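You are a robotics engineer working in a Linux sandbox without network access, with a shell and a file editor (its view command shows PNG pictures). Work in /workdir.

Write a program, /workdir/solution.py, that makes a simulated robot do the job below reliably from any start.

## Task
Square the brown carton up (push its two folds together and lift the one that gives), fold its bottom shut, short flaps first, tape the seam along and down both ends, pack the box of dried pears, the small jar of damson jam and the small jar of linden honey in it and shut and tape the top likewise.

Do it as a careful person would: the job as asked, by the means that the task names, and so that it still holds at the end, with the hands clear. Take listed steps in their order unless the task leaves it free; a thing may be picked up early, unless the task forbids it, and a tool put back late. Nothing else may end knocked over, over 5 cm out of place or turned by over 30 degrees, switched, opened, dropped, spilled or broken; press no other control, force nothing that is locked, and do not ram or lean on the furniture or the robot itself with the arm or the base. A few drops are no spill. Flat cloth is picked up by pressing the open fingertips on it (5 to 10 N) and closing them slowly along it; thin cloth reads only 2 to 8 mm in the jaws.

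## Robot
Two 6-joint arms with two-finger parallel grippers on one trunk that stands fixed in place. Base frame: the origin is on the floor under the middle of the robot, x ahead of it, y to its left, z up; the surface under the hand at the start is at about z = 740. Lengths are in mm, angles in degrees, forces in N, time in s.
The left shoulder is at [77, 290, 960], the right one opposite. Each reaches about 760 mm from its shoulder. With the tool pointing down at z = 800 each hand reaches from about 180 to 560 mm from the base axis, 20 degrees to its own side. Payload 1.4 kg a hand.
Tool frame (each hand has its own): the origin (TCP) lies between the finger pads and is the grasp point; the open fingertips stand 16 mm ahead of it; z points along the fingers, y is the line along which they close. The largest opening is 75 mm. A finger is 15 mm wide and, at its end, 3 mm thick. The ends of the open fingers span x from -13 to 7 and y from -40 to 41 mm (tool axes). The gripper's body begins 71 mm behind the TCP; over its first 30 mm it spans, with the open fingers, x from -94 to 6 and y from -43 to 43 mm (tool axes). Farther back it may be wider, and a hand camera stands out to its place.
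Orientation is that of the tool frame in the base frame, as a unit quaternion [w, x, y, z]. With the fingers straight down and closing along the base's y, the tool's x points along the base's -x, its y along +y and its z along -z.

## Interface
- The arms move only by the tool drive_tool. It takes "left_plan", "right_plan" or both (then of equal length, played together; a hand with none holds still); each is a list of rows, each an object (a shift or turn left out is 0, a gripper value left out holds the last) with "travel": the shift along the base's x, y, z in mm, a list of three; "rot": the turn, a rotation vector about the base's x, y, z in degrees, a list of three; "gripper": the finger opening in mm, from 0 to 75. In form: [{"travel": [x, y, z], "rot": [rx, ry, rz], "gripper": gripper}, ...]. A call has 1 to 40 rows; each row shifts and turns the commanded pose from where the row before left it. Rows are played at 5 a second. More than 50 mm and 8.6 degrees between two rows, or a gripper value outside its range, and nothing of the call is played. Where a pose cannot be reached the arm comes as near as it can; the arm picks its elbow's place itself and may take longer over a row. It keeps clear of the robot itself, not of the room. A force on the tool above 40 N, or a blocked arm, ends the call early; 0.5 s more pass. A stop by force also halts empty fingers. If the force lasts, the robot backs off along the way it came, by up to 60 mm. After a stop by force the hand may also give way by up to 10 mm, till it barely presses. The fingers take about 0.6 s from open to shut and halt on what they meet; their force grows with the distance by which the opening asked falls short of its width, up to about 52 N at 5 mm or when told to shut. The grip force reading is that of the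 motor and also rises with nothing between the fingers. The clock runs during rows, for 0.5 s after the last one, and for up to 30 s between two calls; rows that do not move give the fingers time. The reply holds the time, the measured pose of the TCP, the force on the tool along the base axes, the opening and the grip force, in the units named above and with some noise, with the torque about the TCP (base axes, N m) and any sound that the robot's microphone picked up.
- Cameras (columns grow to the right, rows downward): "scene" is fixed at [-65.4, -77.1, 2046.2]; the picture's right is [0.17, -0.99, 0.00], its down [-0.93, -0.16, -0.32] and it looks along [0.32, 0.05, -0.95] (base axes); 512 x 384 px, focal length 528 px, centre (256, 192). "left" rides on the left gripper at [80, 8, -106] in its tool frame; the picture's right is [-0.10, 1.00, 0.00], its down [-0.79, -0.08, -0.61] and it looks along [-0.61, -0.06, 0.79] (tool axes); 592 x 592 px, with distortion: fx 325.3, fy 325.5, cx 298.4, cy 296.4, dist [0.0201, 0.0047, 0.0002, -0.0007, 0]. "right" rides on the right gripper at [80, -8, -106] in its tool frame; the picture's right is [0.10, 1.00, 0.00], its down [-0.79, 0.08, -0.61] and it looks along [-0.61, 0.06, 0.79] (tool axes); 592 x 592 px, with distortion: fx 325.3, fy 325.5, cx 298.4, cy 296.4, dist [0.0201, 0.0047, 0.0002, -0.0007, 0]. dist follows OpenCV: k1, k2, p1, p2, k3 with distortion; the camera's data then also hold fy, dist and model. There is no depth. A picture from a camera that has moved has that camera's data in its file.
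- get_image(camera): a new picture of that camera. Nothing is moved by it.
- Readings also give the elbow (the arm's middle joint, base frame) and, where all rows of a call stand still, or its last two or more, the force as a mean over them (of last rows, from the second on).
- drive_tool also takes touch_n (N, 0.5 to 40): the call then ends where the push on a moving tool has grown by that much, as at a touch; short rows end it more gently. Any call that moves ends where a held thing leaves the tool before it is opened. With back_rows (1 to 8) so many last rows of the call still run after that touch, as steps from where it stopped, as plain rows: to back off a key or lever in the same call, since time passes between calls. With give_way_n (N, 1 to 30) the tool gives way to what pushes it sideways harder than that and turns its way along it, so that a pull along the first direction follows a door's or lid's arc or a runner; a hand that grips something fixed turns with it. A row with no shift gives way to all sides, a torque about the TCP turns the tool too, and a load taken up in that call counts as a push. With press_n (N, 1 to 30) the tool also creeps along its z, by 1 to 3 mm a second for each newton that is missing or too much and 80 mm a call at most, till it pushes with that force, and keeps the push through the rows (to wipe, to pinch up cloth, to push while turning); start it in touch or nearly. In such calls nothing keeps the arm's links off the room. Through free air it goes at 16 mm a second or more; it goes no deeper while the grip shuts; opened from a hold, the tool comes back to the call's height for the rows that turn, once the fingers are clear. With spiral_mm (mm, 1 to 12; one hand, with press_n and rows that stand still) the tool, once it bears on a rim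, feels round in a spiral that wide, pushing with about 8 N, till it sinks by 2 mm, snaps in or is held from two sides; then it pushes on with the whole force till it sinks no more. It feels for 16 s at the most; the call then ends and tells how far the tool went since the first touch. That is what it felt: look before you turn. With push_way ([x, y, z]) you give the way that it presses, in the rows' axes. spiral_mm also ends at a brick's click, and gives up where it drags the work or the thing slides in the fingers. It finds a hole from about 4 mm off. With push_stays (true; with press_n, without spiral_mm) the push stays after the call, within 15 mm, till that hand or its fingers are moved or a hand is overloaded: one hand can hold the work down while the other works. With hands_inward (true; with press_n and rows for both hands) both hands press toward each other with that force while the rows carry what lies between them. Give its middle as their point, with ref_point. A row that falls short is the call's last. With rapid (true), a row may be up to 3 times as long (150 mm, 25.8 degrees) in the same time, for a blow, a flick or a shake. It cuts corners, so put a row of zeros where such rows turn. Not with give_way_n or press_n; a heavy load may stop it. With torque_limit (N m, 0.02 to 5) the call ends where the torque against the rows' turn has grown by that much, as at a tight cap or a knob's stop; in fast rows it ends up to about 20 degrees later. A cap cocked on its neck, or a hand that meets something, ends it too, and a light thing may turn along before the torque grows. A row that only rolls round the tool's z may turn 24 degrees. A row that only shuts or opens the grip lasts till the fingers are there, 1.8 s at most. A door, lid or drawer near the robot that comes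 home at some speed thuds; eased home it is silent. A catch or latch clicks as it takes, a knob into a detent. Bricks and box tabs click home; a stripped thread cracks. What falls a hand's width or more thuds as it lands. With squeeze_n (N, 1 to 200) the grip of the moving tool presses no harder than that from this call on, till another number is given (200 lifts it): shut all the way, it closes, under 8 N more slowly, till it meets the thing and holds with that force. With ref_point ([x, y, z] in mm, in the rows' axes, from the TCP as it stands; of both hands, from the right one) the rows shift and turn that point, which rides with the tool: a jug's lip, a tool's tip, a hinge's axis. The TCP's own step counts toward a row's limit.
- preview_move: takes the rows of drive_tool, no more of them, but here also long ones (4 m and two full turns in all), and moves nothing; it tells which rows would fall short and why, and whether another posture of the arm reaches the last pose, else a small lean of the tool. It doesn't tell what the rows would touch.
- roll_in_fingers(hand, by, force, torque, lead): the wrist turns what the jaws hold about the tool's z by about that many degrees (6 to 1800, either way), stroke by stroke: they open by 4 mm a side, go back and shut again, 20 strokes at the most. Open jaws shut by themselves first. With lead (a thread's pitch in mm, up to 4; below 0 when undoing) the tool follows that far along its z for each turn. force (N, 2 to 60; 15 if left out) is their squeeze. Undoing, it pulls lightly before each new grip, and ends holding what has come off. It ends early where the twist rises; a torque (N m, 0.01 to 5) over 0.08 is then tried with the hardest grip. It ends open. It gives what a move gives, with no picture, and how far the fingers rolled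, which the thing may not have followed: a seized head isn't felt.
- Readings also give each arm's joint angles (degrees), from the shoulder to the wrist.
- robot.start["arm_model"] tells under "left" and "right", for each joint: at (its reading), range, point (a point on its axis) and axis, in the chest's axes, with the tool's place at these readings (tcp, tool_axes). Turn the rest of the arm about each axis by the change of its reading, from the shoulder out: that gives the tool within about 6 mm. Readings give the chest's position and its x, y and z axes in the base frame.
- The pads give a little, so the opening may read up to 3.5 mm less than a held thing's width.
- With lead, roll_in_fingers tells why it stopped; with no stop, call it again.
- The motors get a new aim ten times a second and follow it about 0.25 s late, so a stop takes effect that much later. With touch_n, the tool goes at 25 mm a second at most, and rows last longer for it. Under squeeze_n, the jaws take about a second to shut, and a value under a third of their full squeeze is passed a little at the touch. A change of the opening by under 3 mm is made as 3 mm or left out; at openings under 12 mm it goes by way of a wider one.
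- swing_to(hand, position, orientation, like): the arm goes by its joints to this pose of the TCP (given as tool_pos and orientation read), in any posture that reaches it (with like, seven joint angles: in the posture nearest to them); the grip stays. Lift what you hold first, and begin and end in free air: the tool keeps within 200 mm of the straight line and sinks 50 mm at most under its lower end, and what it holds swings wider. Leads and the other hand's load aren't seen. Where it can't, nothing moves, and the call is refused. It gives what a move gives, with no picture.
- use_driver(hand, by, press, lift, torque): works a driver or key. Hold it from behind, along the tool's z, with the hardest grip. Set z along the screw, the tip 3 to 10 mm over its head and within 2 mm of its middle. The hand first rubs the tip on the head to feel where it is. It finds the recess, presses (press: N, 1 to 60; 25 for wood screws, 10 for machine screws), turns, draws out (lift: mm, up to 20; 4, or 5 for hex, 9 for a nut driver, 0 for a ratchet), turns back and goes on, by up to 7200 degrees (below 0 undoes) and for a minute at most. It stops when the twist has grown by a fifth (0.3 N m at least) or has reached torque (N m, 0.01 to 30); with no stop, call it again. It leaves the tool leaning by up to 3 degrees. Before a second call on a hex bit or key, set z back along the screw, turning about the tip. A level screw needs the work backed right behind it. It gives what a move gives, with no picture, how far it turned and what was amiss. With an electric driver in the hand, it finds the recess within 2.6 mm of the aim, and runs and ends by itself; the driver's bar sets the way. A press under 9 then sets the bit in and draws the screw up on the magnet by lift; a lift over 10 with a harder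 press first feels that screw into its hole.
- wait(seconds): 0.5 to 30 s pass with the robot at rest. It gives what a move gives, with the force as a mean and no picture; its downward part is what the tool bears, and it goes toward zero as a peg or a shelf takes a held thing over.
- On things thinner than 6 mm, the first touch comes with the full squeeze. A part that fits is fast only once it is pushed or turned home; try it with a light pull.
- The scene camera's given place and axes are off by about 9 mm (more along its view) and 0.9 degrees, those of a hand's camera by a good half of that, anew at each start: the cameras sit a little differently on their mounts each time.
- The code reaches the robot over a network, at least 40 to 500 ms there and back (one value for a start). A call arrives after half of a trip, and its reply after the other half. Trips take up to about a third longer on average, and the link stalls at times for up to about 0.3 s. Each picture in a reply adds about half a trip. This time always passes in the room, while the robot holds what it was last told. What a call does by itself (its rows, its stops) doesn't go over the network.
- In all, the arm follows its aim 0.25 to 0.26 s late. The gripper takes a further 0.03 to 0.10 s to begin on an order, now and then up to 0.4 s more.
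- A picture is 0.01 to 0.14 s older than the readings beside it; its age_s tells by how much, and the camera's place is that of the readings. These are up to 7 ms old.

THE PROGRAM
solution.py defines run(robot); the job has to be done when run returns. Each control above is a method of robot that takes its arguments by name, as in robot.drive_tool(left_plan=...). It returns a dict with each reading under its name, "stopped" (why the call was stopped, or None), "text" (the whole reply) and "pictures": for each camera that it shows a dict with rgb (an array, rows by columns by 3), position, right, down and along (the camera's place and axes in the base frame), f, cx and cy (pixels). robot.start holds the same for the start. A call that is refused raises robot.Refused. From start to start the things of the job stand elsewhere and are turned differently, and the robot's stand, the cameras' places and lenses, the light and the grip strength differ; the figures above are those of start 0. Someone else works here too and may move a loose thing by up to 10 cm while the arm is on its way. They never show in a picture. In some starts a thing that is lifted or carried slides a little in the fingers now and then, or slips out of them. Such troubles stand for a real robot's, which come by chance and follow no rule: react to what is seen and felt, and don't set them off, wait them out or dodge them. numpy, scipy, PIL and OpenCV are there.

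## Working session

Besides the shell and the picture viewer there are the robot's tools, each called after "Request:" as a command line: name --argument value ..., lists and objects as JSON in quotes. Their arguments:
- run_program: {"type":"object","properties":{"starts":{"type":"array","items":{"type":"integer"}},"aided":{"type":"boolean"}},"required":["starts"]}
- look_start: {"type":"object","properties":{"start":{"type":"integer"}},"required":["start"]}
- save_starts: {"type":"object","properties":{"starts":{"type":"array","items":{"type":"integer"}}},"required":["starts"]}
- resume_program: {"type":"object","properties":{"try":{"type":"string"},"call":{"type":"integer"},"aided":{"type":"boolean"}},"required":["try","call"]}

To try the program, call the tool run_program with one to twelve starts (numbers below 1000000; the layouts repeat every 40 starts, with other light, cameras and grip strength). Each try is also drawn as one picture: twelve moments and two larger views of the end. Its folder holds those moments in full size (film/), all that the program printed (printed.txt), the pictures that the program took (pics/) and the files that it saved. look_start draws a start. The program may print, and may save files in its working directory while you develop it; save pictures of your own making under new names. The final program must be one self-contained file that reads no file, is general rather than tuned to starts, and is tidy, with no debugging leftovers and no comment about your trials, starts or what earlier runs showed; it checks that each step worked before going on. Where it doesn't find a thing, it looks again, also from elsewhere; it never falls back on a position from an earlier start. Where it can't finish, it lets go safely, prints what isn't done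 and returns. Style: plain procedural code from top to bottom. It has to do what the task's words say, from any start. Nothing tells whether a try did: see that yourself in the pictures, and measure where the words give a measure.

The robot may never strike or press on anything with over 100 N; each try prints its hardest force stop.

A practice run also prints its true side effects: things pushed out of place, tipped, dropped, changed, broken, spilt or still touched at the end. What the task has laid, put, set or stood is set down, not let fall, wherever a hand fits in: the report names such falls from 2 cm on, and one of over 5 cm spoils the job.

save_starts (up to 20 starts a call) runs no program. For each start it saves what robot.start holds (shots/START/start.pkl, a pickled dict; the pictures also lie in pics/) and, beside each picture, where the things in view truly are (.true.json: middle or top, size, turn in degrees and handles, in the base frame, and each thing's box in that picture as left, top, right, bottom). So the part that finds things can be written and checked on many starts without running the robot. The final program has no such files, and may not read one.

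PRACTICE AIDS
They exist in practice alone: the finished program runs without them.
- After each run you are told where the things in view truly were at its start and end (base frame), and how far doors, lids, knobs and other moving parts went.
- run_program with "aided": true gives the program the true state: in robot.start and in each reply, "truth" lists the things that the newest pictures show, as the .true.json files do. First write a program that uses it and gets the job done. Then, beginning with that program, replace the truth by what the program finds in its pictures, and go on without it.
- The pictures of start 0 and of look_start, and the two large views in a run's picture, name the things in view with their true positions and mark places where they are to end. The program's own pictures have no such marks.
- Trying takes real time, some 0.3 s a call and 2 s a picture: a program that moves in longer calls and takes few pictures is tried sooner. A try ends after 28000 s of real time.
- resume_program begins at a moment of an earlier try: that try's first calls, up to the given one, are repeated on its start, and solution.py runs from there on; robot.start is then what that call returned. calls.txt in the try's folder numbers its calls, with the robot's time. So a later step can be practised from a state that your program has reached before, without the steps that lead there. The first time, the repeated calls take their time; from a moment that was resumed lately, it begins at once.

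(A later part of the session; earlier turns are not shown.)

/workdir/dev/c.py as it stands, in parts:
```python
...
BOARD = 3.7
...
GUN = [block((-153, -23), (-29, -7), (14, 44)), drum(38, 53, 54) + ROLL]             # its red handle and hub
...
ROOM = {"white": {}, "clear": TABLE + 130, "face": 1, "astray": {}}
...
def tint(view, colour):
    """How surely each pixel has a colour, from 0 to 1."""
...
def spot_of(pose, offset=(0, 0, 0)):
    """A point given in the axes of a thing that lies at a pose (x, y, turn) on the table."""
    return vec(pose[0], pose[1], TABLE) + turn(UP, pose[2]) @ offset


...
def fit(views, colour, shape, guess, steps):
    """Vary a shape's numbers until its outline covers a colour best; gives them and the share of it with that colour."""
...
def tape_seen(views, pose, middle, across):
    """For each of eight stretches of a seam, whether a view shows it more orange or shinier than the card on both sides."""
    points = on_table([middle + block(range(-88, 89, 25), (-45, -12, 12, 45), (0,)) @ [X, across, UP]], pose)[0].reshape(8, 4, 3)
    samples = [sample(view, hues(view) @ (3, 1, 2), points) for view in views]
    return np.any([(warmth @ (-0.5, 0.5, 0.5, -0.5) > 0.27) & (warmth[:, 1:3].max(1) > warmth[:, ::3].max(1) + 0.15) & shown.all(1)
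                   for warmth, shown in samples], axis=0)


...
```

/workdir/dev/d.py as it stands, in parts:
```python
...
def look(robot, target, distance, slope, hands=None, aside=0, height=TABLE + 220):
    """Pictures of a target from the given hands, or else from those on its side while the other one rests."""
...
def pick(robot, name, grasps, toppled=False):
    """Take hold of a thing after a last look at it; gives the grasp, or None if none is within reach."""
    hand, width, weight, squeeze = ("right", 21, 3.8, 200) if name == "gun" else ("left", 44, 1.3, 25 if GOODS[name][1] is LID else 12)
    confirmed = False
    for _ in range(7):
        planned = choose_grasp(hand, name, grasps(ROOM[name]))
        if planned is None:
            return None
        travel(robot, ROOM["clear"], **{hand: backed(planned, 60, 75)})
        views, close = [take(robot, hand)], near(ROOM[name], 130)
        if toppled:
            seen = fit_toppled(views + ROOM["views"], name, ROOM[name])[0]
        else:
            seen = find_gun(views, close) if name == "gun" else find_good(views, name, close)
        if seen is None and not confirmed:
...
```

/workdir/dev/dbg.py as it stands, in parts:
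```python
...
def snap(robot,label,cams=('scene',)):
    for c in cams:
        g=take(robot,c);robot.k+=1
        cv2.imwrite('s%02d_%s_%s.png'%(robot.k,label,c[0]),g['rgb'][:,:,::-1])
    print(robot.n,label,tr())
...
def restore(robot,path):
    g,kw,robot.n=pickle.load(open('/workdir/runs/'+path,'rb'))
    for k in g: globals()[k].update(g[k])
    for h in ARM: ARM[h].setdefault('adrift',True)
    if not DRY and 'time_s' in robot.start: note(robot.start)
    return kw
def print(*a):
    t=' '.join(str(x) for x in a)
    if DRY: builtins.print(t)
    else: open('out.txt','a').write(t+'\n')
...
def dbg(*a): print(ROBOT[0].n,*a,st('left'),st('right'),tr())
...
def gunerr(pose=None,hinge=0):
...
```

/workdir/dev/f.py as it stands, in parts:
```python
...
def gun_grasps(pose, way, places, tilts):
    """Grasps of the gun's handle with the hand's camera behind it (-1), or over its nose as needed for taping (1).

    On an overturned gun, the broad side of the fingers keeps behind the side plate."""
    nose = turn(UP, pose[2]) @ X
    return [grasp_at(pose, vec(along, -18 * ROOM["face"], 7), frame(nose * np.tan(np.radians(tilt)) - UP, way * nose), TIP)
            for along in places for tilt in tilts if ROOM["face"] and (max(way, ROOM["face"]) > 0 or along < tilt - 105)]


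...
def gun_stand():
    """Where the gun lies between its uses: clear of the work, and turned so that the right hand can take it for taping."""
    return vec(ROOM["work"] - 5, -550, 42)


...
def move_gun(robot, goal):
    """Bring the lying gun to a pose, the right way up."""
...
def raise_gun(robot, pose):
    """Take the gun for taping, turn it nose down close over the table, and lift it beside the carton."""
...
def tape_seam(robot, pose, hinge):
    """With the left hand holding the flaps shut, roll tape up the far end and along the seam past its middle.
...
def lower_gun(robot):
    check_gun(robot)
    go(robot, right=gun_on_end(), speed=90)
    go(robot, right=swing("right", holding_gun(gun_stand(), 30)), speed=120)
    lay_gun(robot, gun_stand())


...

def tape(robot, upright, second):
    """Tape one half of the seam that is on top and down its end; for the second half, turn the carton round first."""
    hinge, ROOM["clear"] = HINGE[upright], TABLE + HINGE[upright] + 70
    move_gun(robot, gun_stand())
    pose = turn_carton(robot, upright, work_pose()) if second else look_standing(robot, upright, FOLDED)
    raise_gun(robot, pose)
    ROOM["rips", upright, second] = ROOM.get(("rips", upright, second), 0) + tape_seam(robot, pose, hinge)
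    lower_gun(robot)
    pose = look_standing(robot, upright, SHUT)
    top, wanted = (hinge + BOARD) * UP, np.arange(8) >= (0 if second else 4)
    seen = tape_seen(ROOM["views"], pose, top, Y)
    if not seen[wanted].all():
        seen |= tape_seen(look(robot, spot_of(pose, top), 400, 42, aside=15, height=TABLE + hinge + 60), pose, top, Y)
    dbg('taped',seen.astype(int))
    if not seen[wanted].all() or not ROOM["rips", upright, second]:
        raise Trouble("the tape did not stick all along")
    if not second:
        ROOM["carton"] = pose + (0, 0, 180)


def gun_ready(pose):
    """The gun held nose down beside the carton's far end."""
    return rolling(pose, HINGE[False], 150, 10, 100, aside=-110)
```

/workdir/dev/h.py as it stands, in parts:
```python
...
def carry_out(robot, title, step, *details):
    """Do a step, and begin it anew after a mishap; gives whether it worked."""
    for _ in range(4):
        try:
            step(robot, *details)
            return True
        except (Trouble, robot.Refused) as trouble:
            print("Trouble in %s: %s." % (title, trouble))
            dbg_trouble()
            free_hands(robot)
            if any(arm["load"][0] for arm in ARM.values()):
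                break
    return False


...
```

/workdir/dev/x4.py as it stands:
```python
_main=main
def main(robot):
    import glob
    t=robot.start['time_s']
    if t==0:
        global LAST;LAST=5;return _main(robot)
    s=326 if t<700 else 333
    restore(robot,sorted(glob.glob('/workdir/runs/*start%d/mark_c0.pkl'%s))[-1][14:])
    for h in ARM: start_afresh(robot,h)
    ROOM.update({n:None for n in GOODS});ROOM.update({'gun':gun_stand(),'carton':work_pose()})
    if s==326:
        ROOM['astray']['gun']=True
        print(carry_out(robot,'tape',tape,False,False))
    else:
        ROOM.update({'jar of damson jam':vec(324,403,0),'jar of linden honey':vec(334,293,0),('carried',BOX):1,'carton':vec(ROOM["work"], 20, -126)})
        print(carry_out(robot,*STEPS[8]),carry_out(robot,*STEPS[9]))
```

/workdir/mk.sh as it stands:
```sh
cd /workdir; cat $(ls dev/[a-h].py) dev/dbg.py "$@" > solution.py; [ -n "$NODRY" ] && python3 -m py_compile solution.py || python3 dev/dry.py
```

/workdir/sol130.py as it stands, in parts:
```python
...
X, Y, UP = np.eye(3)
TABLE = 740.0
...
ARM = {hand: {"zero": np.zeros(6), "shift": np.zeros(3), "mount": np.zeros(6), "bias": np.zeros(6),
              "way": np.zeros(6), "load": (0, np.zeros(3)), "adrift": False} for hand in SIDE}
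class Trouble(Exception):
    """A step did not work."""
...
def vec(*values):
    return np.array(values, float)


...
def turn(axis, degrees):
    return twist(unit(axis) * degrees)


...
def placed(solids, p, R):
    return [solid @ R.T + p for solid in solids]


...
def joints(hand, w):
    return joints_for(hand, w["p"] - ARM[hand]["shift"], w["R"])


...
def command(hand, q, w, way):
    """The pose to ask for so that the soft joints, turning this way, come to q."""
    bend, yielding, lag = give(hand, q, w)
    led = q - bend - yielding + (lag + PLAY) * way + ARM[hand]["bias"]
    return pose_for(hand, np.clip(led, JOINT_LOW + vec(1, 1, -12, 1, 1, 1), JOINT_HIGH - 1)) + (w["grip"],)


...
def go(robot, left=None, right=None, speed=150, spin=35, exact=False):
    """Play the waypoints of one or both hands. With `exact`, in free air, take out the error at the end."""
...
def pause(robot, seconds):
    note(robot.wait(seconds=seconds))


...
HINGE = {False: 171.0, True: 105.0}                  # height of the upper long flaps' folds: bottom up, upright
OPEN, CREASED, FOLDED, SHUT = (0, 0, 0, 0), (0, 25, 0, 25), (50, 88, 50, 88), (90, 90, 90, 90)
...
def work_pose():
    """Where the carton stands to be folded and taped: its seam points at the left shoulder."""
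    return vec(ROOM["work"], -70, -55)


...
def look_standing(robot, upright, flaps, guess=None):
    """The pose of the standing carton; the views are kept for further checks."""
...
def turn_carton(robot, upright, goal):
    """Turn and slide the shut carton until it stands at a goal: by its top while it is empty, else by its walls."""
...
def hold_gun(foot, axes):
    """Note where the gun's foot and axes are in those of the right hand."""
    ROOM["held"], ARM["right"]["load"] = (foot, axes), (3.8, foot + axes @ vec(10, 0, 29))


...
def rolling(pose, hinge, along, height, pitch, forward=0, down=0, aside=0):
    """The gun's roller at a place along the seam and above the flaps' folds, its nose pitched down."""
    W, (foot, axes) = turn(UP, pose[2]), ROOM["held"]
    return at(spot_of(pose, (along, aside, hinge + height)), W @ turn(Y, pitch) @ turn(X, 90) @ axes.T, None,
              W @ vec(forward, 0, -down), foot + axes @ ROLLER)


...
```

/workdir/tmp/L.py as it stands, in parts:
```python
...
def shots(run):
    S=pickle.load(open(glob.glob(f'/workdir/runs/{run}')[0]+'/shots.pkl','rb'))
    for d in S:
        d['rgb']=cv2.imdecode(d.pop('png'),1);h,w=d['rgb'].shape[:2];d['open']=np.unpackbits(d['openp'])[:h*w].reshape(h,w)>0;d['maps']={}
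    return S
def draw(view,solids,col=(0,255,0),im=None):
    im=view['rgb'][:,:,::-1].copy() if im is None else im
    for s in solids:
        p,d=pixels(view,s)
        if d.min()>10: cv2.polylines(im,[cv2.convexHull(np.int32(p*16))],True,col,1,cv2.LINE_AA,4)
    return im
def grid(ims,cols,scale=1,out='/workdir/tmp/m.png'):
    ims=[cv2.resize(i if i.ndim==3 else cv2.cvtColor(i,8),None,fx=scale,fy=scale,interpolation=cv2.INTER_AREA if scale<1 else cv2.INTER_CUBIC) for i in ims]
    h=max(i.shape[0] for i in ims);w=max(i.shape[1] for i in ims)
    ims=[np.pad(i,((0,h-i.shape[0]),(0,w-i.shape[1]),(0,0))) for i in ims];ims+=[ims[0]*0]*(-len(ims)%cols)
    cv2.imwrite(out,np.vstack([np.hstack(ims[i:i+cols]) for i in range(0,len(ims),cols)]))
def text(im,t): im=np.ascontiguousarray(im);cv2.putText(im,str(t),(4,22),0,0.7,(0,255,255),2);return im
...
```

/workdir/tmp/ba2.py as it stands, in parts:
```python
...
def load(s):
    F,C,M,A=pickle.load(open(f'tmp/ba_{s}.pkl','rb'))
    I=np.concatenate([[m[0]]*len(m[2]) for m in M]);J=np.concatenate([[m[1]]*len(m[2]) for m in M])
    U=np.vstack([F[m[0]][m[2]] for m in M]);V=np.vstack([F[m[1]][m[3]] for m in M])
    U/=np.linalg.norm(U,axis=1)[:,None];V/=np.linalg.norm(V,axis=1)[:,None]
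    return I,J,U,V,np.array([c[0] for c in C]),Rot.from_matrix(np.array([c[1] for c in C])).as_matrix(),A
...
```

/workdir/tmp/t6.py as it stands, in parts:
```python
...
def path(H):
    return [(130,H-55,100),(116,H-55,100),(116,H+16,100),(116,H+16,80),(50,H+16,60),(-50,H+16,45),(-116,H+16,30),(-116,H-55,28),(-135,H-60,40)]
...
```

```bash
cd /workdir/tmp; cat > u6.py <<'E'
from L import *
run='132_start326';S=shots(run);RM=pickle.load(open(f'/workdir/runs/{run}/rooms.pkl','rb'));LG=pickle.load(open(f'/workdir/runs/{run}/log.pkl','rb'));ims=[]
for v in S:
    if 'check_gun' in v['by'] and v['n'] in(186,189,238) :
        ROOM.update(RM[v['n']]);ARM.update(v['arm']);arm=ARM['right'];gun=ROOM['held']
        held=lambda x:(vec(x[0], x[1], 0) + turn(UP, x[2]) @ gun[0], turn(UP, x[2]) @ gun[1]);sh=lambda x: placed(placed(GUN, *held(x)), arm["p"], arm["R"])
        x,share=fit([v],'red',sh,np.zeros(3),(4,1,1));print(v['n'],x,share,'%.2f'%share);t=v['truth']['red tape gun'];print(t['centre'],t['handles'],t.get('old'))
        ims+=[text(draw(v,sh(x),im=draw(v,sh(np.zeros(3)),(255,0,0))),v['n']),np.uint8(255*tint(v,'red')*(0.4+0.6*v['open']))]
    if v['n'] in (86,99): ims.append(text(v['rgb'][:,:,::-1],v['n']))
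grid(ims,4,0.7)
for n,name,r,a in LG:
    if 84<n<115 and 'right_opening' in r: print(n,name,r['right_tool_pos'],r['right_opening'],r['right_wrist_force'])
E
python3 u6.py
```

```text
186 [ 1.2  0.6 -0.3] 0.9585543840178019 0.96
[412.0, -555.0, 769.0] [[354.0, -630.0, 769.0]] None
189 [ 7.8 -0.8  1.6] 0.7353649324792622 0.74
[508.0, -473.0, 927.0] [[492.0, -481.0, 1020.0]] None
238 [-1.3 -2.2  1. ] 0.9478533972829593 0.95
[467.0, -488.0, 917.0] [[464.0, -491.0, 1012.0]] None
85 drive_tool [523.3, -545.1, 822.4] 74.6 [4.2, -2.3, -0.5]
87 drive_tool [539.2, -553.7, 808.6] 74.6 [-5.4, 3.3, 0.3]
88 drive_tool [534.8, -550.7, 800.9] 74.6 [-5.2, 3.3, 1.5]
89 drive_tool [534.0, -550.1, 798.0] 74.6 [-4.9, 3.3, 0.7]
90 drive_tool [541.6, -554.4, 767.0] 74.6 [-6.6, 3.4, 0.9]
91 drive_tool [544.7, -557.2, 769.2] 74.6 [-6.5, 3.0, 0.6]
92 drive_tool [545.5, -556.9, 770.1] 74.6 [3.1, -1.6, 0.1]
93 drive_tool [541.6, -554.4, 765.0] 74.6 [3.3, -2.2, -1.0]
94 drive_tool [542.2, -553.3, 765.0] 52.1 [5.5, -3.2, 0.7]
95 drive_tool [541.6, -553.0, 763.9] 74.9 [4.2, -3.1, 0.0]
96 drive_tool [521.8, -544.6, 820.2] 74.9 [5.2, -1.7, 0.8]
97 drive_tool [520.1, -545.7, 821.1] 74.9 [-4.5, 1.9, -0.3]
98 drive_tool [526.1, -549.2, 826.7] 74.9 [-5.0, 2.6, -0.5]
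100 drive_tool [514.6, -562.8, 818.4] 74.9 [-5.0, 2.2, 0.1]
101 drive_tool [518.7, -561.0, 820.4] 74.9 [0.1, -0.5, -2.2]
102 drive_tool [520.5, -560.7, 822.7] 74.9 [5.5, -3.7, -0.2]
103 drive_tool [520.1, -560.1, 824.5] 74.9 [5.4, -3.9, -0.8]
105 drive_tool [531.1, -568.6, 805.6] 74.9 [-5.3, 1.8, -0.3]
106 drive_tool [531.1, -569.0, 803.6] 74.9 [-4.7, 3.6, 0.1]
107 drive_tool [531.0, -570.3, 801.7] 74.9 [-4.6, 2.8, 0.5]
108 drive_tool [532.6, -570.2, 797.5] 74.9 [-5.9, 2.4, 0.3]
109 drive_tool [539.6, -574.4, 770.4] 74.9 [-5.1, 3.9, 0.6]
110 drive_tool [533.9, -572.4, 765.4] 74.9 [-0.9, 0.7, 1.4]
111 drive_tool [530.4, -570.7, 762.3] 74.9 [0.0, 0.0, -0.7]
112 drive_tool [535.2, -574.1, 768.1] 74.9 [-2.5, 2.1, -0.2]
113 drive_tool [537.2, -577.3, 770.7] 21.8 [1.9, -0.8, -0.2]
114 drive_tool [427.2, -409.2, 776.5] 21.8 [2.4, -1.6, -5.5]
```

View /workdir/tmp/m.png

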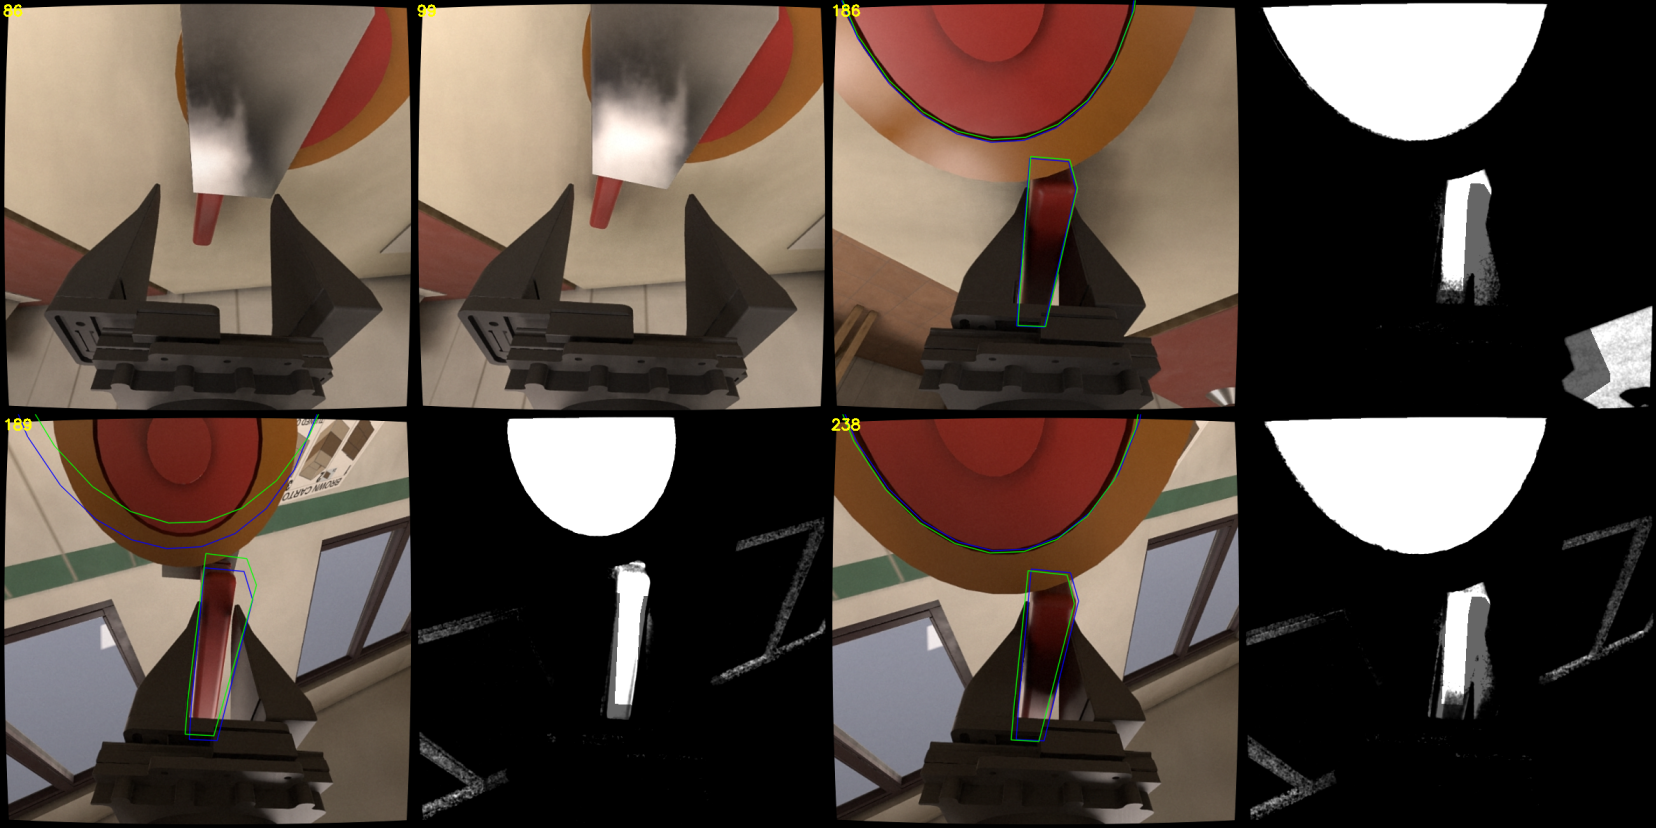

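```bash
cd /workdir; python3 - <<'E'
f=open('dev/f.py').read()
f=f.replace('''    On an overturned gun, the broad side of the fingers keeps behind the side plate."""''','''    On an overturned gun, the fingers keep behind the side plate, and more so with their broad side toward it."""''')
f=f.replace('''if ROOM["face"] and (max(way, ROOM["face"]) > 0 or along < tilt - 105)]''','''if ROOM["face"] > 0 or ROOM["face"] and along < tilt - (50 if way > 0 else 105)]''')
old=f[f.index('def tape(robot, upright, second):'):f.index('def gun_ready(')]
new='''def is_taped(robot, upright, second):
    """Whether tape was heard to unreel on the end wall and is seen along the far half of the seam, or along all of it."""
    if not ROOM.get(("rips", upright, second)):
        return False
    pose, hinge = look_standing(robot, upright, SHUT), HINGE[upright]
    top, wanted = (hinge + BOARD) * UP, np.arange(8) >= (0 if second else 4)
    seen = tape_seen(ROOM["views"], pose, top, Y)
    if not seen[wanted].all():
        seen |= tape_seen(look(robot, spot_of(pose, top), 400, 42, aside=15, height=TABLE + hinge + 60), pose, top, Y)
    dbg('taped',seen.astype(int))
    return seen[wanted].all()


def tape(robot, upright, second):
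    """Tape one half of the seam that is on top and down its end; for the second half, turn the carton round first."""
    hinge, ROOM["clear"] = HINGE[upright], TABLE + HINGE[upright] + 70
    move_gun(robot, gun_stand())
    if not is_taped(robot, upright, second):
        pose = turn_carton(robot, upright, work_pose()) if second else look_standing(robot, upright, FOLDED)
        raise_gun(robot, pose)
        ROOM["rips", upright, second] = ROOM.get(("rips", upright, second), 0) + tape_seam(robot, pose, hinge)
        lower_gun(robot)
        if not is_taped(robot, upright, second):
            raise Trouble("the tape did not stick all along")
    if not second:
        ROOM["carton"] = ROOM["carton"] + (0, 0, 180)


'''
f=f.replace(old,new)
open('dev/f.py','w').write(f)
h=open('dev/h.py').read()
h=h.replace('''    for _ in range(4):
        try:
            step(robot''','''    for _ in range(7):
        try:
            step(robot''')
open('dev/h.py','w').write(h)
E
NODRY=1 ./mk.sh dev/x.py dev/x4.py
```

```text
(no output)
```

Request:
run_program --starts '[329]' --aided true

```text
start 329: the program ran to its end; ended at 848 s after 431 calls; force stops 0; side effects: none; picture: runs/133_start329/film.png
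truly, at the start (base frame, mm): brown carton middle [428.0, -276.0, 742.0], turned -106.0 degrees; box of dried pears middle [387.0, 136.0, 770.0], turned -24.0 degrees; brown carton inside top [386.0, -264.0, 813.0], turned -106.0 degrees; small jar of damson jam middle [369.0, 47.0, 776.0], turned -90.0 degrees; small jar of linden honey middle [519.0, -48.0, 776.0], turned -52.0 degrees; brown carton left bottom flap middle [357.0, -225.0, 748.0], turned to 0.0 degrees (shut 90.0, open 0.0); brown carton front bottom flap middle [345.0, -253.0, 742.0], turned to 0.0 degrees (shut 90.0, open 0.0); brown carton left wall middle [437.0, -248.0, 748.0], turned to 2.0 degrees (shut 90.0, open 0.0); brown carton back bottom flap middle [307.0, -387.0, 751.0], turned to 0.0 degrees (shut 90.0, open 0.0); brown carton back wall middle [390.0, -411.0, 751.0], turned to 178.0 degrees (shut 90.0, open 0.0); brown carton left top flap middle [516.0, -270.0, 748.0], turned to 0.0 degrees (shut 90.0, open 0.0); brown carton front top flap middle [511.0, -300.0, 742.0], turned to 0.0 degrees (shut 90.0, open 0.0); brown carton back top flap middle [473.0, -435.0, 751.0], turned to 0.0 degrees (shut 90.0, open 0.0); red tape gun middle [395.0, -625.0, 769.0], turned 2.0 degrees; carton leaflet middle [732.0, -215.0, 873.0], turned -95.0 degrees
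truly, at the end (base frame, mm): brown carton middle [476.0, -33.0, 861.0], turned 126.0 degrees; box of dried pears middle [377.0, 279.0, 770.0], turned 49.0 degrees; brown carton inside top [418.0, -75.0, 906.0], turned 126.0 degrees; small jar of damson jam middle [292.0, 332.0, 776.0], turned -40.0 degrees; small jar of linden honey middle [498.0, 330.0, 776.0], turned -10.0 degrees; brown carton back bottom flap middle [385.0, -91.0, 912.0], turned to 90.3 degrees (shut 90.0, open 0.0); brown carton right bottom flap middle [376.0, -20.0, 908.0], turned to 90.0 degrees (shut 90.0, open 0.0); brown carton right wall middle [357.0, 10.0, 861.0], turned to 87.3 degrees (shut 90.0, open 0.0); brown carton back wall middle [357.0, -112.0, 861.0], turned to 92.7 degrees (shut 90.0, open 0.0); brown carton front bottom flap middle [448.0, -54.0, 912.0], turned to 90.3 degrees (shut 90.0, open 0.0); brown carton left bottom flap middle [457.0, -125.0, 908.0], turned to 90.0 degrees (shut 90.0, open 0.0); brown carton left wall middle [476.0, -155.0, 861.0], turned to 87.3 degrees (shut 90.0, open 0.0); brown carton right top flap middle [357.0, 10.0, 779.0], turned to 0.0 degrees (shut 90.0, open 0.0); brown carton back top flap middle [357.0, -112.0, 775.0], turned to 0.0 degrees (shut 90.0, open 0.0); brown carton front top flap middle [475.0, -34.0, 775.0], turned to 2.0 degrees (shut 90.0, open 0.0); brown carton left top flap middle [476.0, -155.0, 779.0], turned to 0.2 degrees (shut 90.0, open 0.0)
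truly, parts that move: brown carton left bottom flap turns from 90 (shut) to 0 (open) degrees: 0 at the start, -0.4 to 117.2 on the way, 90 at the end; brown carton front bottom flap turns from 90 (shut) to 0 (open) degrees: 0 at the start, -4 to 90.3 on the way, 90.3 at the end; brown carton left wall turns from 90 (shut) to 0 (open) degrees: 2 at the start, 2 to 132.5 on the way, 87.3 at the end; brown carton back bottom flap turns from 90 (shut) to 0 (open) degrees: 0 at the start, -6.1 to 90.3 on the way, 90.3 at the end; brown carton back wall turns from 90 (shut) to 0 (open) degrees: 178 at the start, 47.5 to 178 on the way, 92.7 at the end; brown carton left top flap turns from 90 (shut) to 0 (open) degrees: 0 at the start, 0 to 0.2 on the way, 0.2 at the end; brown carton front top flap turns from 90 (shut) to 0 (open) degrees: 0 at the start, -0.8 to 2.2 on the way, 2 at the end; brown carton back top flap turns from 90 (shut) to 0 (open) degrees: 0 at the start, -0.7 to 2.5 on the way, 0 at the end
```

```bash
cd /workdir; sed -n '/MARK m3/,$p' runs/133_start329/out.txt | sed 's/ C\[.*//' | cut -c1-170
```

```text
MARK m3 call 262 t=503
272 pick gun [ 395. -619.    3.] err [1.  2.6]
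286 standing [418 -67 -49  87] 0.96 err [5.5 1.8 1.1] 
296 pick gun [ 405. -551.   42.] err [-3.6  3.1]
297 gun [193.5  30.5  -2.6] [195.7  -3.1] L e3,-1,8 F0,0,0 g75 R e0,0,-1 F-3,3,1 g22
300 gun [194.1  32.   -2.6] [191.4   9.3] L e3,-1,8 F0,0,-1 g75 R e-2,-2,-2 F2,-3,-5 g22
304 held L e0,0,0 F1,-1,17 g54 R e3,-2,1 F0,-1,-6 g22
307 aim [-0.  5.  7.] L e0,-1,1 F0,0,18 g54 R e-2,0,-1 F-4,0,-7 g22
310 end 0 read [116.   0. -46.] true [115.  11. -49.] L e0,-1,0 F-2,3,18 g54 R e1,-1,0 F7,-5,-5 g22
   ! 311 heard: rip
   ! 312 heard: snap
312 end 1 read [116.  -9. -49.] true [115.  -0. -53.] L e0,-1,0 F-4,5,17 g54 R e-1,0,-3 F7,-6,-5 g22
   ! 313 heard: rip
   ! 314 heard: rip
314 top 2 read [96.  1. 19.] true [98. 12. 15.] L e-1,-1,0 F0,0,16 g54 R e4,-2,3 F1,-1,4 g22
   ! 315 heard: rip
   ! 317 heard: rip
317 seam read [-27.   2.  20.] true [-29.   9.  16.] L e-4,4,0 F-2,3,13 g55 R e-2,5,4 F3,0,2 g22
   ! 318 heard: snap
320 gun [193.2  32.4   2.2] [192.7   4.9] L e2,-1,0 F0,0,-3 g55 R e-1,0,-3 F0,0,-2 g22
334 standing [421 -70 -49  87] 0.98 err [5.1 2.5 1. ] 
334 taped [0 0 0 1 1 1 1 1] L e-1,1,2 F-5,1,-2 g75 R e-3,-1,0 F3,0,3 g75
MARK m4 call 335 t=642
339 standing [422 -70 131  86] 0.98 err [5.8 3.  0.8] 
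354 standing [416 -76  60  87] 0.97 err [5.3 1.  0.3] 
366 standing [420 -75  -6  87] 0.98 err [3.6 1.3 0.1] 
378 standing [418 -69 -53  89] 0.98 err [3.2 3.7 0.8] 
392 pick gun [ 412. -554.   43.] err [-3.9  2.5]
393 gun [193.6  31.4  -2.6] [196.2  -1.6] L e-1,2,3 F2,0,0 g75 R e0,1,1 F-2,1,0 g22
396 gun [192.4  32.4  -2.6] [191.2   2.1] L e-2,2,2 F2,0,0 g75 R e-2,1,-1 F2,-3,-6 g22
400 held L e-10,10,-1 F-2,1,21 g55 R e2,-1,2 F0,-1,-5 g22
403 aim [-0.  1.  5.] L e-10,10,-1 F-1,2,21 g55 R e-2,2,1 F-3,-1,-6 g22
   ! 408 heard: rip
408 end 1 read [116.   1. -44.] true [115.   6. -46.] L e-10,10,0 F-5,5,21 g55 R e3,-2,2 F6,-5,-5 g22
   ! 409 heard: rip
   ! 410 heard: rip
410 top 2 read [94. -3. 18.] true [96.  3. 15.] L e-10,9,0 F-2,3,20 g55 R e-1,-3,2 F-1,-3,4 g22
   ! 411 heard: rip, rip
   ! 413 heard: rip
413 seam read [-29.  -4.  19.] true [-29.  -0.  15.] L e-3,4,0 F-3,2,13 g55 R e-7,3,3 F4,-1,1 g22
   ! 414 heard: snap
416 gun [192.4  33.2  -1.7] [192.4  -0.2] L e1,0,-2 F1,0,-3 g55 R e2,-3,3 F0,0,-2 g22
430 standing [422 -70 -54  87] 0.98 err [5.1 2.1 0.4] 
430 taped [1 1 1 1 1 1 1 1] L e0,-1,2 F-2,-1,-1 g75 R e-2,-2,0 F2,0,2 g75
MARK m5 call 431 t=847
ALL DONE
END call 431 t=847 cpu=45
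```

```bash
cd /workdir/tmp; cat > u7.py <<'E'
from L import *
ims=[]
def und(run,n): return text(cv2.imread(glob.glob(f'/workdir/runs/{run}/pics/{n}*.png')[0]),run[:3]+' '+n)
ims=[und('130_start329',n) for n in('306','310','316','332','373','376','385','401','487','490','496','509')]
fs=sorted(glob.glob('/workdir/runs/133_start329/pics/3[0-6]*png'));print([os.path.basename(f) for f in fs])
pickle.dump(ims,open('ims.pkl','wb'))
E
python3 u7.py; sed -n 292,312p ../runs/130_start329/calls.txt | awk '{printf "%s:%s:%s ", $1,$2,substr($4,1,5)}'
```

```text
['301_left.png', '302_right.png', '308_right.png', '324_right.png', '328_left.png', '329_right.png', '334_right.png', '340_right.png', '343_right.png', '349_left.png', '351_left.png', '365_right.png']
292:578.2:drive 293:579.4:drive 294:580.6:drive 295:582.0:drive 296:582.8:drive 297:584.3:drive 298:585.7:drive 299:591.3:drive 300:592.5:wait 301:592.6:get_i 302:592.8:get_i 303:597.9:drive 304:599.2:wait 305:599.3:get_i 306:599.4:get_i 307:600.5:wait 308:601.3:swing 309:603.9:drive 310:605.0:wait 311:605.8:swing 312:608.6:drive 
```

```bash
cd /workdir/tmp; cat >> u7.py <<'E'
grid(ims+[und('133_start329',n) for n in('340','343','351','365')],4,0.62)
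E
python3 u7.py >/dev/null
```

```text
(no output)
```

View /workdir/tmp/m.png

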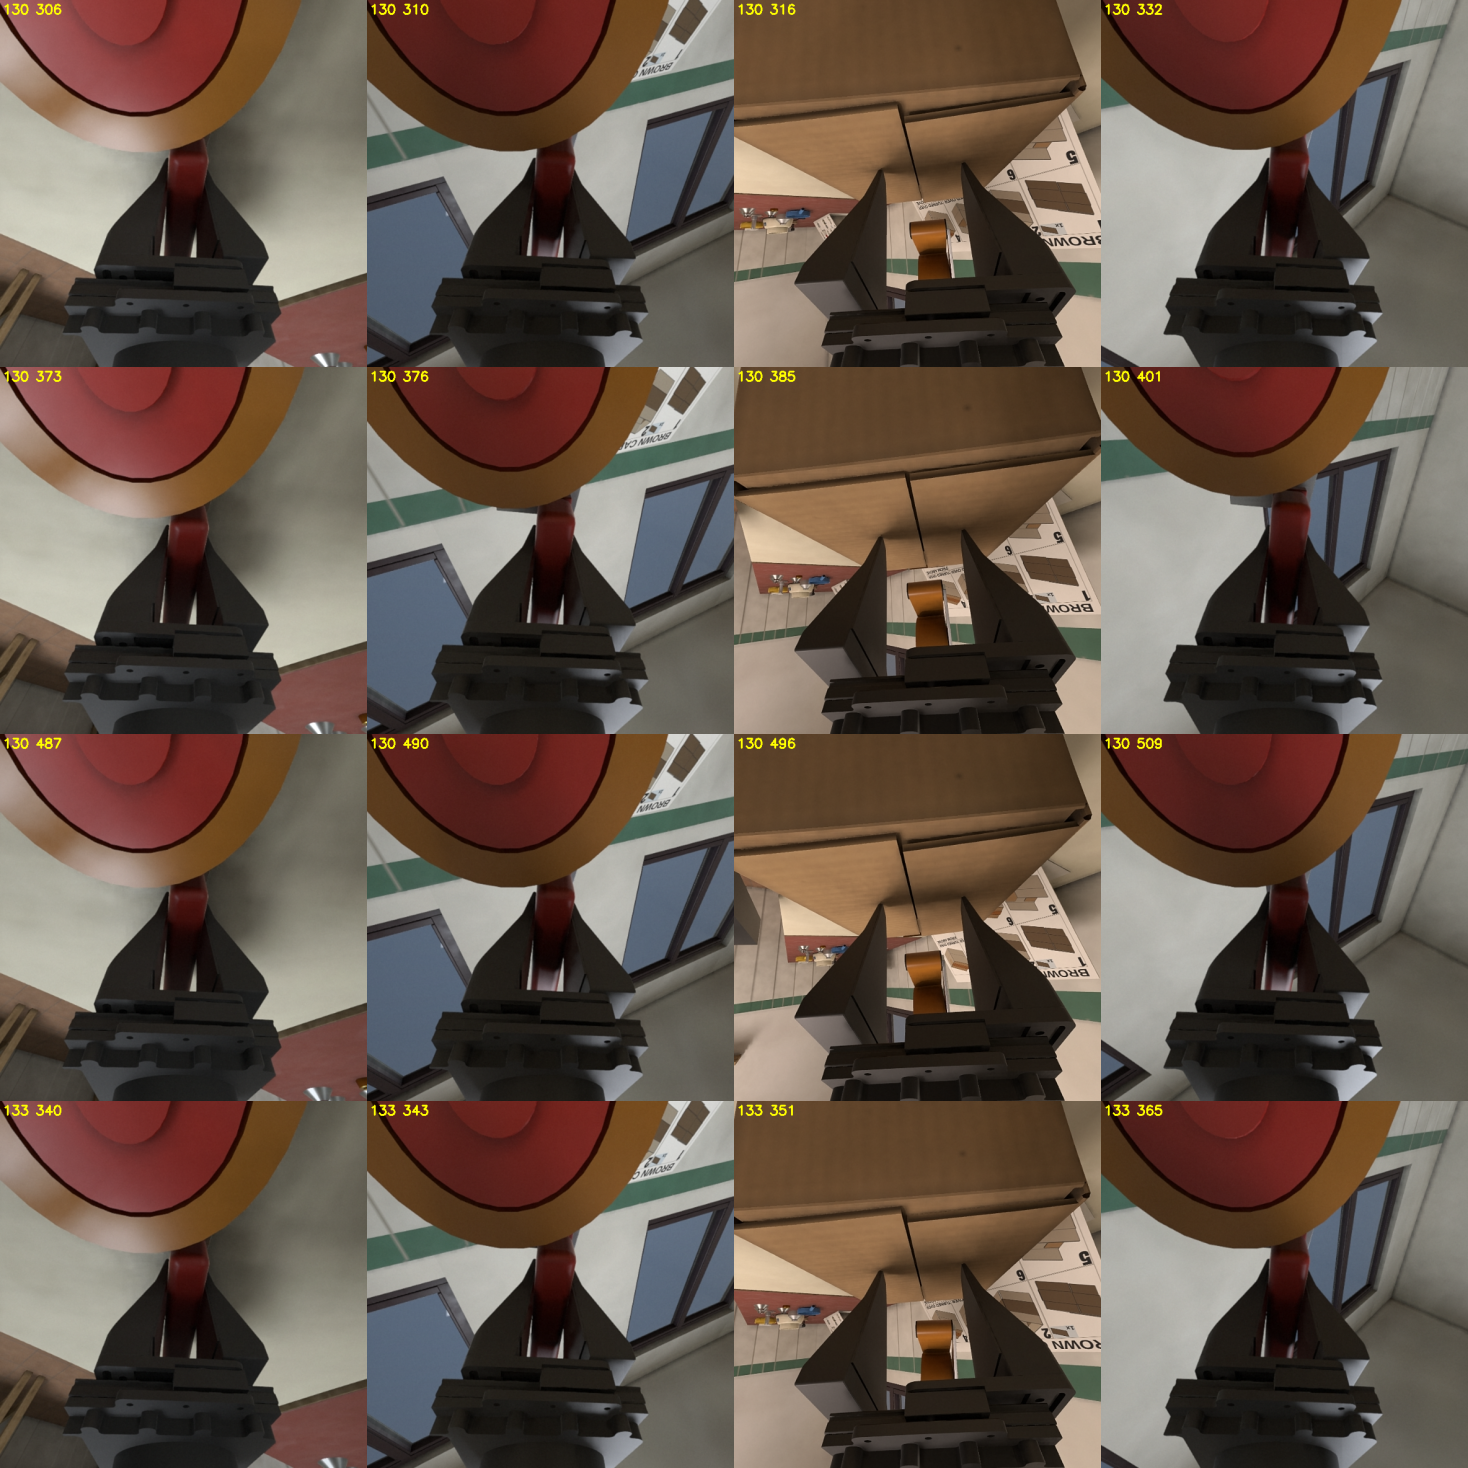

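```bash
cd /workdir; for r in 105 111 117 130; do for f in runs/${r}_start*/printed.txt; do grep -H Trouble $f | sed 's/runs.//;s/.printed.txt:Trouble in//;s/a move was stopped (stopped in row [0-9]* //;s/; the commanded.*//' | cut -c1-150; done; done | uniq -c; sed -n 258,292p runs/130_start329/calls.txt | awk '{printf "%s:%s:%s ", $1,$2,substr($4,1,5)}'
```

```text
      1 105_start246 packing the jar of damson jam: (left hand): the held thing left the tool
      1 105_start249 taping the other half of the top: (right hand): the held thing left the tool
      1 105_start252 making room: (left hand): the held thing left the tool
      1 105_start253 taping one half of the bottom: (right hand): the held thing left the tool
      1 105_start254 making room: (left hand): the held thing left the tool
      1 105_start254 packing the jar of linden honey: (left hand): the held thing left the tool
      1 105_start254 taping one half of the top: (right hand): the held thing left the tool
      1 105_start255 making room: (left hand): the held thing left the tool
      1 105_start257 taping one half of the bottom: (right hand): the held thing left the tool
      4 105_start257 folding the top: a long flap did not fold.
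      1 111_start259 taping one half of the bottom: (right hand): the held thing left the tool
      1 111_start259 packing the jar of damson jam: (left hand): the held thing left the tool
      1 111_start259 packing the jar of damson jam: a move was stopped (left hand out of reach, approached as far as the arm can: row 4 (row 4: the arm would 
      1 111_start259 taping one half of the top: the tape did not stick all along.
      1 111_start259 taping one half of the top: (right hand): the held thing left the tool
      4 111_start259 taping the other half of the top: the left hand finds no way to its work.
      1 111_start261 taping one half of the bottom: (right hand): the held thing left the tool
      3 111_start261 taping one half of the bottom: the right hand finds no way to its work.
      1 111_start268 taping the other half of the top: (right hand): the held thing left the tool
      1 111_start270 packing the box of dried pears: (left hand): the held thing left the tool
      1 111_start270 taping the other half of the top: (right hand): the held thing left the tool
      1 111_start271 taping one half of the top: (right hand): the held thing left the tool
      1 111_start274 packing the box of dried pears: (left hand): the held thing left the tool
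      1 117_start279 squaring the carton up: (left hand): the force on the tool passed its limit at 40 N (the readings are from after the stop)
      2 117_start281 making room: (left hand): the held thing left the tool
      1 117_start281 taping one half of the top: (right hand): the held thing left the tool
      1 117_start284 making room: (left hand): the held thing left the tool
      1 117_start284 making room: the jar of linden honey could not be taken hold of.
      3 117_start284 taping one half of the top: the tape did not stick all along.
      1 117_start284 taping one half of the top: the right hand cannot reach [ 265. -117. 1099.].
      1 117_start291 taping the other half of the bottom: the tape gun slipped from the fingers.
      1 117_start291 taping the other half of the top: (right hand): the held thing left the tool
      4 117_start296 turning the carton over: the left hand finds no way to its work.
      1 130_start324 taping the other half of the top: (right hand): the held thing left the tool
      1 130_start325 taping one half of the bottom: (right hand): the held thing left the tool
      1 130_start325 packing the jar of linden honey: (left hand): the held thing left the tool
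      1 130_start326 taping one half of the bottom: (right hand): the held thing left the tool
      3 130_start326 taping one half of the bottom: the gun could not be taken hold of.
      2 130_start329 taping one half of the bottom: the tape did not stick all along.
      1 130_start329 taping one half of the bottom: (right hand): the held thing left the tool
      1 130_start329 taping the other half of the bottom: the right hand cannot reach [ 554. -248. 1088.].
      1 130_start329 taping the other half of the bottom: (right hand): the held thing left the tool
      2 130_start329 taping the other half of the bottom: the gun could not be taken hold of.
      1 130_start333 packing the jar of damson jam: the jar of damson jam is out of reach.
      3 130_start333 packing the jar of damson jam: the jar of damson jam could not be moved out of the way.
258:503.0:drive 259:504.6:drive 260:505.7:drive 261:506.9:drive 262:508.1:drive 263:509.9:drive 264:510.0:get_i 265:511.4:drive 266:517.4:drive 267:517.5:get_i 268:520.8:drive 269:525.0:drive 270:529.0:drive 271:529.1:get_i 272:531.8:drive 273:531.9:get_i 274:534.7:drive 275:535.9:drive 276:537.1:drive 277:538.3:drive 278:540.1:drive 279:542.5:drive 280:544.9:drive 281:547.3:drive 282:551.3:drive 283:553.7:drive 284:557.7:drive 285:559.5:drive 286:563.8:drive 287:566.2:drive 288:566.3:get_i 289:569.6:drive 290:575.8:drive 291:577.0:drive 292:578.2:drive 
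```

```bash
cd /workdir; cat > dev/x7.py <<'E'
def main(robot):
    print(robot.start['text'][-300:])
    restore(robot,'131_start329/mark_c0.pkl');RM=pickle.load(open('/workdir/runs/133_start329/rooms.pkl','rb'))[313]
    hold_gun(*RM['held']);pose=RM['carton'];hinge=HINGE[False];a=ARM['right']
    a['goal']=rolling(pose,hinge,120,-8,108,0,0,-8);a['way']=np.zeros(6);a['aim']=command('right',joints('right',a['goal']),a['goal'],a['way'])[:2];a['adrift']=False
    pause(robot,0.5)
    def see(l): snap(robot,l,('left',));dbg(l,gunerr(pose,hinge))
    see('a')
    for i,step in enumerate(((122, 12, 106), (108, 24, 102), (94, 24, 98), (92, 16, 98, 0, 2), (92, 16, 98, 0, 5),(60,16,98,-1,5),(24, 16, 98, -1, 5))):
        go(robot,right=rolling(pose,hinge,*step),speed=40,spin=20);see('b%d'%i)
    snap(robot,'end',('scene','right'))
E
NODRY=1 ./mk.sh dev/x.py dev/x7.py
```

```text
(no output)
```

Request:
resume_program --try "130_start329" --call 281 --aided true

```text
start 329: the program ran to its end; ended at 559 s after 17 calls; force stops 0; side effects: parcel back bottom is still touched; parcel front bottom is still touched; parcel gun is still touched; picture: runs/134_start329/film.png
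truly, at the start (base frame, mm): brown carton middle [428.0, -276.0, 742.0], turned -106.0 degrees; box of dried pears middle [387.0, 136.0, 770.0], turned -24.0 degrees; brown carton inside top [386.0, -264.0, 813.0], turned -106.0 degrees; small jar of damson jam middle [369.0, 47.0, 776.0], turned -90.0 degrees; small jar of linden honey middle [519.0, -48.0, 776.0], turned -52.0 degrees; brown carton left bottom flap middle [357.0, -225.0, 748.0], turned to 0.0 degrees (shut 90.0, open 0.0); brown carton front bottom flap middle [345.0, -253.0, 742.0], turned to 0.0 degrees (shut 90.0, open 0.0); brown carton left wall middle [437.0, -248.0, 748.0], turned to 2.0 degrees (shut 90.0, open 0.0); brown carton back bottom flap middle [307.0, -387.0, 751.0], turned to 0.0 degrees (shut 90.0, open 0.0); brown carton back wall middle [390.0, -411.0, 751.0], turned to 178.0 degrees (shut 90.0, open 0.0); brown carton left top flap middle [516.0, -270.0, 748.0], turned to 0.0 degrees (shut 90.0, open 0.0); brown carton front top flap middle [511.0, -300.0, 742.0], turned to 0.0 degrees (shut 90.0, open 0.0); brown carton back top flap middle [473.0, -435.0, 751.0], turned to 0.0 degrees (shut 90.0, open 0.0); red tape gun middle [395.0, -625.0, 769.0], turned 2.0 degrees; carton leaflet middle [732.0, -215.0, 873.0], turned -95.0 degrees
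truly, at the end (base frame, mm): brown carton middle [360.0, -112.0, 861.0], turned -48.0 degrees; box of dried pears middle [288.0, 307.0, 770.0], turned -57.0 degrees; brown carton inside top [413.0, -64.0, 906.0], turned -48.0 degrees; brown carton left bottom flap middle [370.0, -18.0, 908.0], turned to 90.0 degrees (shut 90.0, open 0.0); brown carton back bottom flap middle [444.0, -45.0, 913.0], turned to 88.6 degrees (shut 90.0, open 0.0); brown carton front bottom flap middle [387.0, -88.0, 912.0], turned to 90.3 degrees (shut 90.0, open 0.0); red tape gun middle [516.0, -191.0, 1033.0], turned -99.0 degrees; brown carton left wall middle [348.0, 9.0, 861.0], turned to 87.3 degrees (shut 90.0, open 0.0); brown carton back wall middle [471.0, -21.0, 861.0], turned to 92.7 degrees (shut 90.0, open 0.0); brown carton right bottom flap middle [461.0, -115.0, 908.0], turned to 90.0 degrees (shut 90.0, open 0.0); brown carton right wall middle [484.0, -142.0, 861.0], turned to 87.3 degrees (shut 90.0, open 0.0); brown carton front top flap middle [361.0, -112.0, 775.0], turned to 1.3 degrees (shut 90.0, open 0.0); carton leaflet middle [732.0, -215.0, 873.0], turned -95.0 degrees
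truly, parts that move: brown carton left bottom flap turns from 90 (shut) to 0 (open) degrees: 0 at the start, -0.4 to 117.6 on the way, 90 at the end; brown carton front bottom flap turns from 90 (shut) to 0 (open) degrees: 0 at the start, -1.5 to 90.3 on the way, 90.3 at the end; brown carton left wall turns from 90 (shut) to 0 (open) degrees: 2 at the start, 2 to 135 on the way, 87.3 at the end; brown carton back bottom flap turns from 90 (shut) to 0 (open) degrees: 0 at the start, -7.6 to 90.3 on the way, 88.6 at the end; brown carton back wall turns from 90 (shut) to 0 (open) degrees: 178 at the start, 45 to 178 on the way, 92.7 at the end; brown carton left top flap turns from 90 (shut) to 0 (open) degrees: 0 at the start, 0 to 2.2 on the way, 1.3 at the end; brown carton front top flap turns from 90 (shut) to 0 (open) degrees: 0 at the start, -0.6 to 2.3 on the way, 1.3 at the end; brown carton back top flap turns from 90 (shut) to 0 (open) degrees: 0 at the start, -0.2 to 2.8 on the way, 0.5 at the end
```

```bash
cd /workdir; grep -v "^[0-9]* [ab][0-9]* C\[" runs/134_start329/out.txt | cut -c1-170; python3 - <<'E'
import sys;sys.path.insert(0,'/workdir/tmp')
from L import *
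fs=sorted(glob.glob('/workdir/runs/134_start329/s0*png'))
grid([text(cv2.imread(f)[230:480,150:450],os.path.basename(f)) for f in fs[:8]],4,1.3)
E
```

```text
30.7, 37.9, 21.2]
right_elbow: [156.9, -312.9, 1212.0]
left joints allow a turn about the tool's z of: [110.0, -130.0]
right joints allow a turn about the tool's z of: [90.0, -130.0]
chest position: [-0.2, -0.1, 960.1]
chest axes: [[1.0, 0.0, 0.0002], [0.0, 1.0, 0.0], [-0.0002, 0.0, 1.0]]
heard: rip
46 a read [116.  -2. -11.] true [117.  -5. -14.] L e94,-377,-70 F0,1,18 g55 R e2,7,-3 F-4,2,-4 g22 C[360, -112, 861] y-48 t90 Kb88 fb90 lb90 rb90 lw87
48 b0 read [126.   7.   3.] true [128.   2.   1.] L e94,-377,-70 F0,0,19 g55 R e7,2,-9 F-1,0,-7 g22 C[360, -112, 861] y-48 t90 Kb88 fb90 lb90 rb90 lw87
50 b1 read [112.   7.  17.] true [115.   3.  14.] L e94,-377,-70 F0,1,18 g55 R e7,2,-7 F4,-1,-4 g22 C[360, -112, 861] y-48 t90 Kb88 fb90 lb90 rb90 lw87
52 b2 read [99.  8. 19.] true [102.   5.  16.] L e94,-377,-70 F0,1,18 g55 R e9,1,-5 F4,-1,-3 g22 C[360, -112, 861] y-48 t90 Kb88 fb90 lb90 rb90 lw87
   ! 53 heard: rip
54 b3 read [109.   6.   6.] true [113.   0.   2.] L e94,-377,-70 F0,0,18 g55 R e16,-9,-10 F2,-2,-1 g22 C[360, -112, 861] y-48 t90 Kb88 fb90 lb90 rb90 lw87
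56 b4 read [110.  -1.  -4.] true [115.  -9.  -9.] L e94,-377,-70 F0,1,18 g55 R e11,-14,-20 F2,-1,-3 g22 C[360, -112, 861] y-48 t90 Kb88 fb90 lb90 rb90 lw87
   ! 57 heard: rip
58 b5 read [109.  -5. -18.] true [115. -17. -22.] L e94,-377,-70 F1,2,20 g55 R e28,-40,-34 F7,-7,-4 g22 C[360, -112, 861] y-48 t90 Kb88 fb90 lb90 rb90 lw87
60 b6 read [104.  -2. -16.] true [114. -20. -21.] L e94,-377,-70 F0,2,18 g55 R e51,-62,-32 F9,-8,-3 g22 C[360, -112, 861] y-48 t90 Kb88 fb90 lb90 rb90 lw87
run line 2172 main line 2251 snap line 2147 take line 2139 take line 386 KeyError('scene')
END call 61 t=559 cpu=1
```

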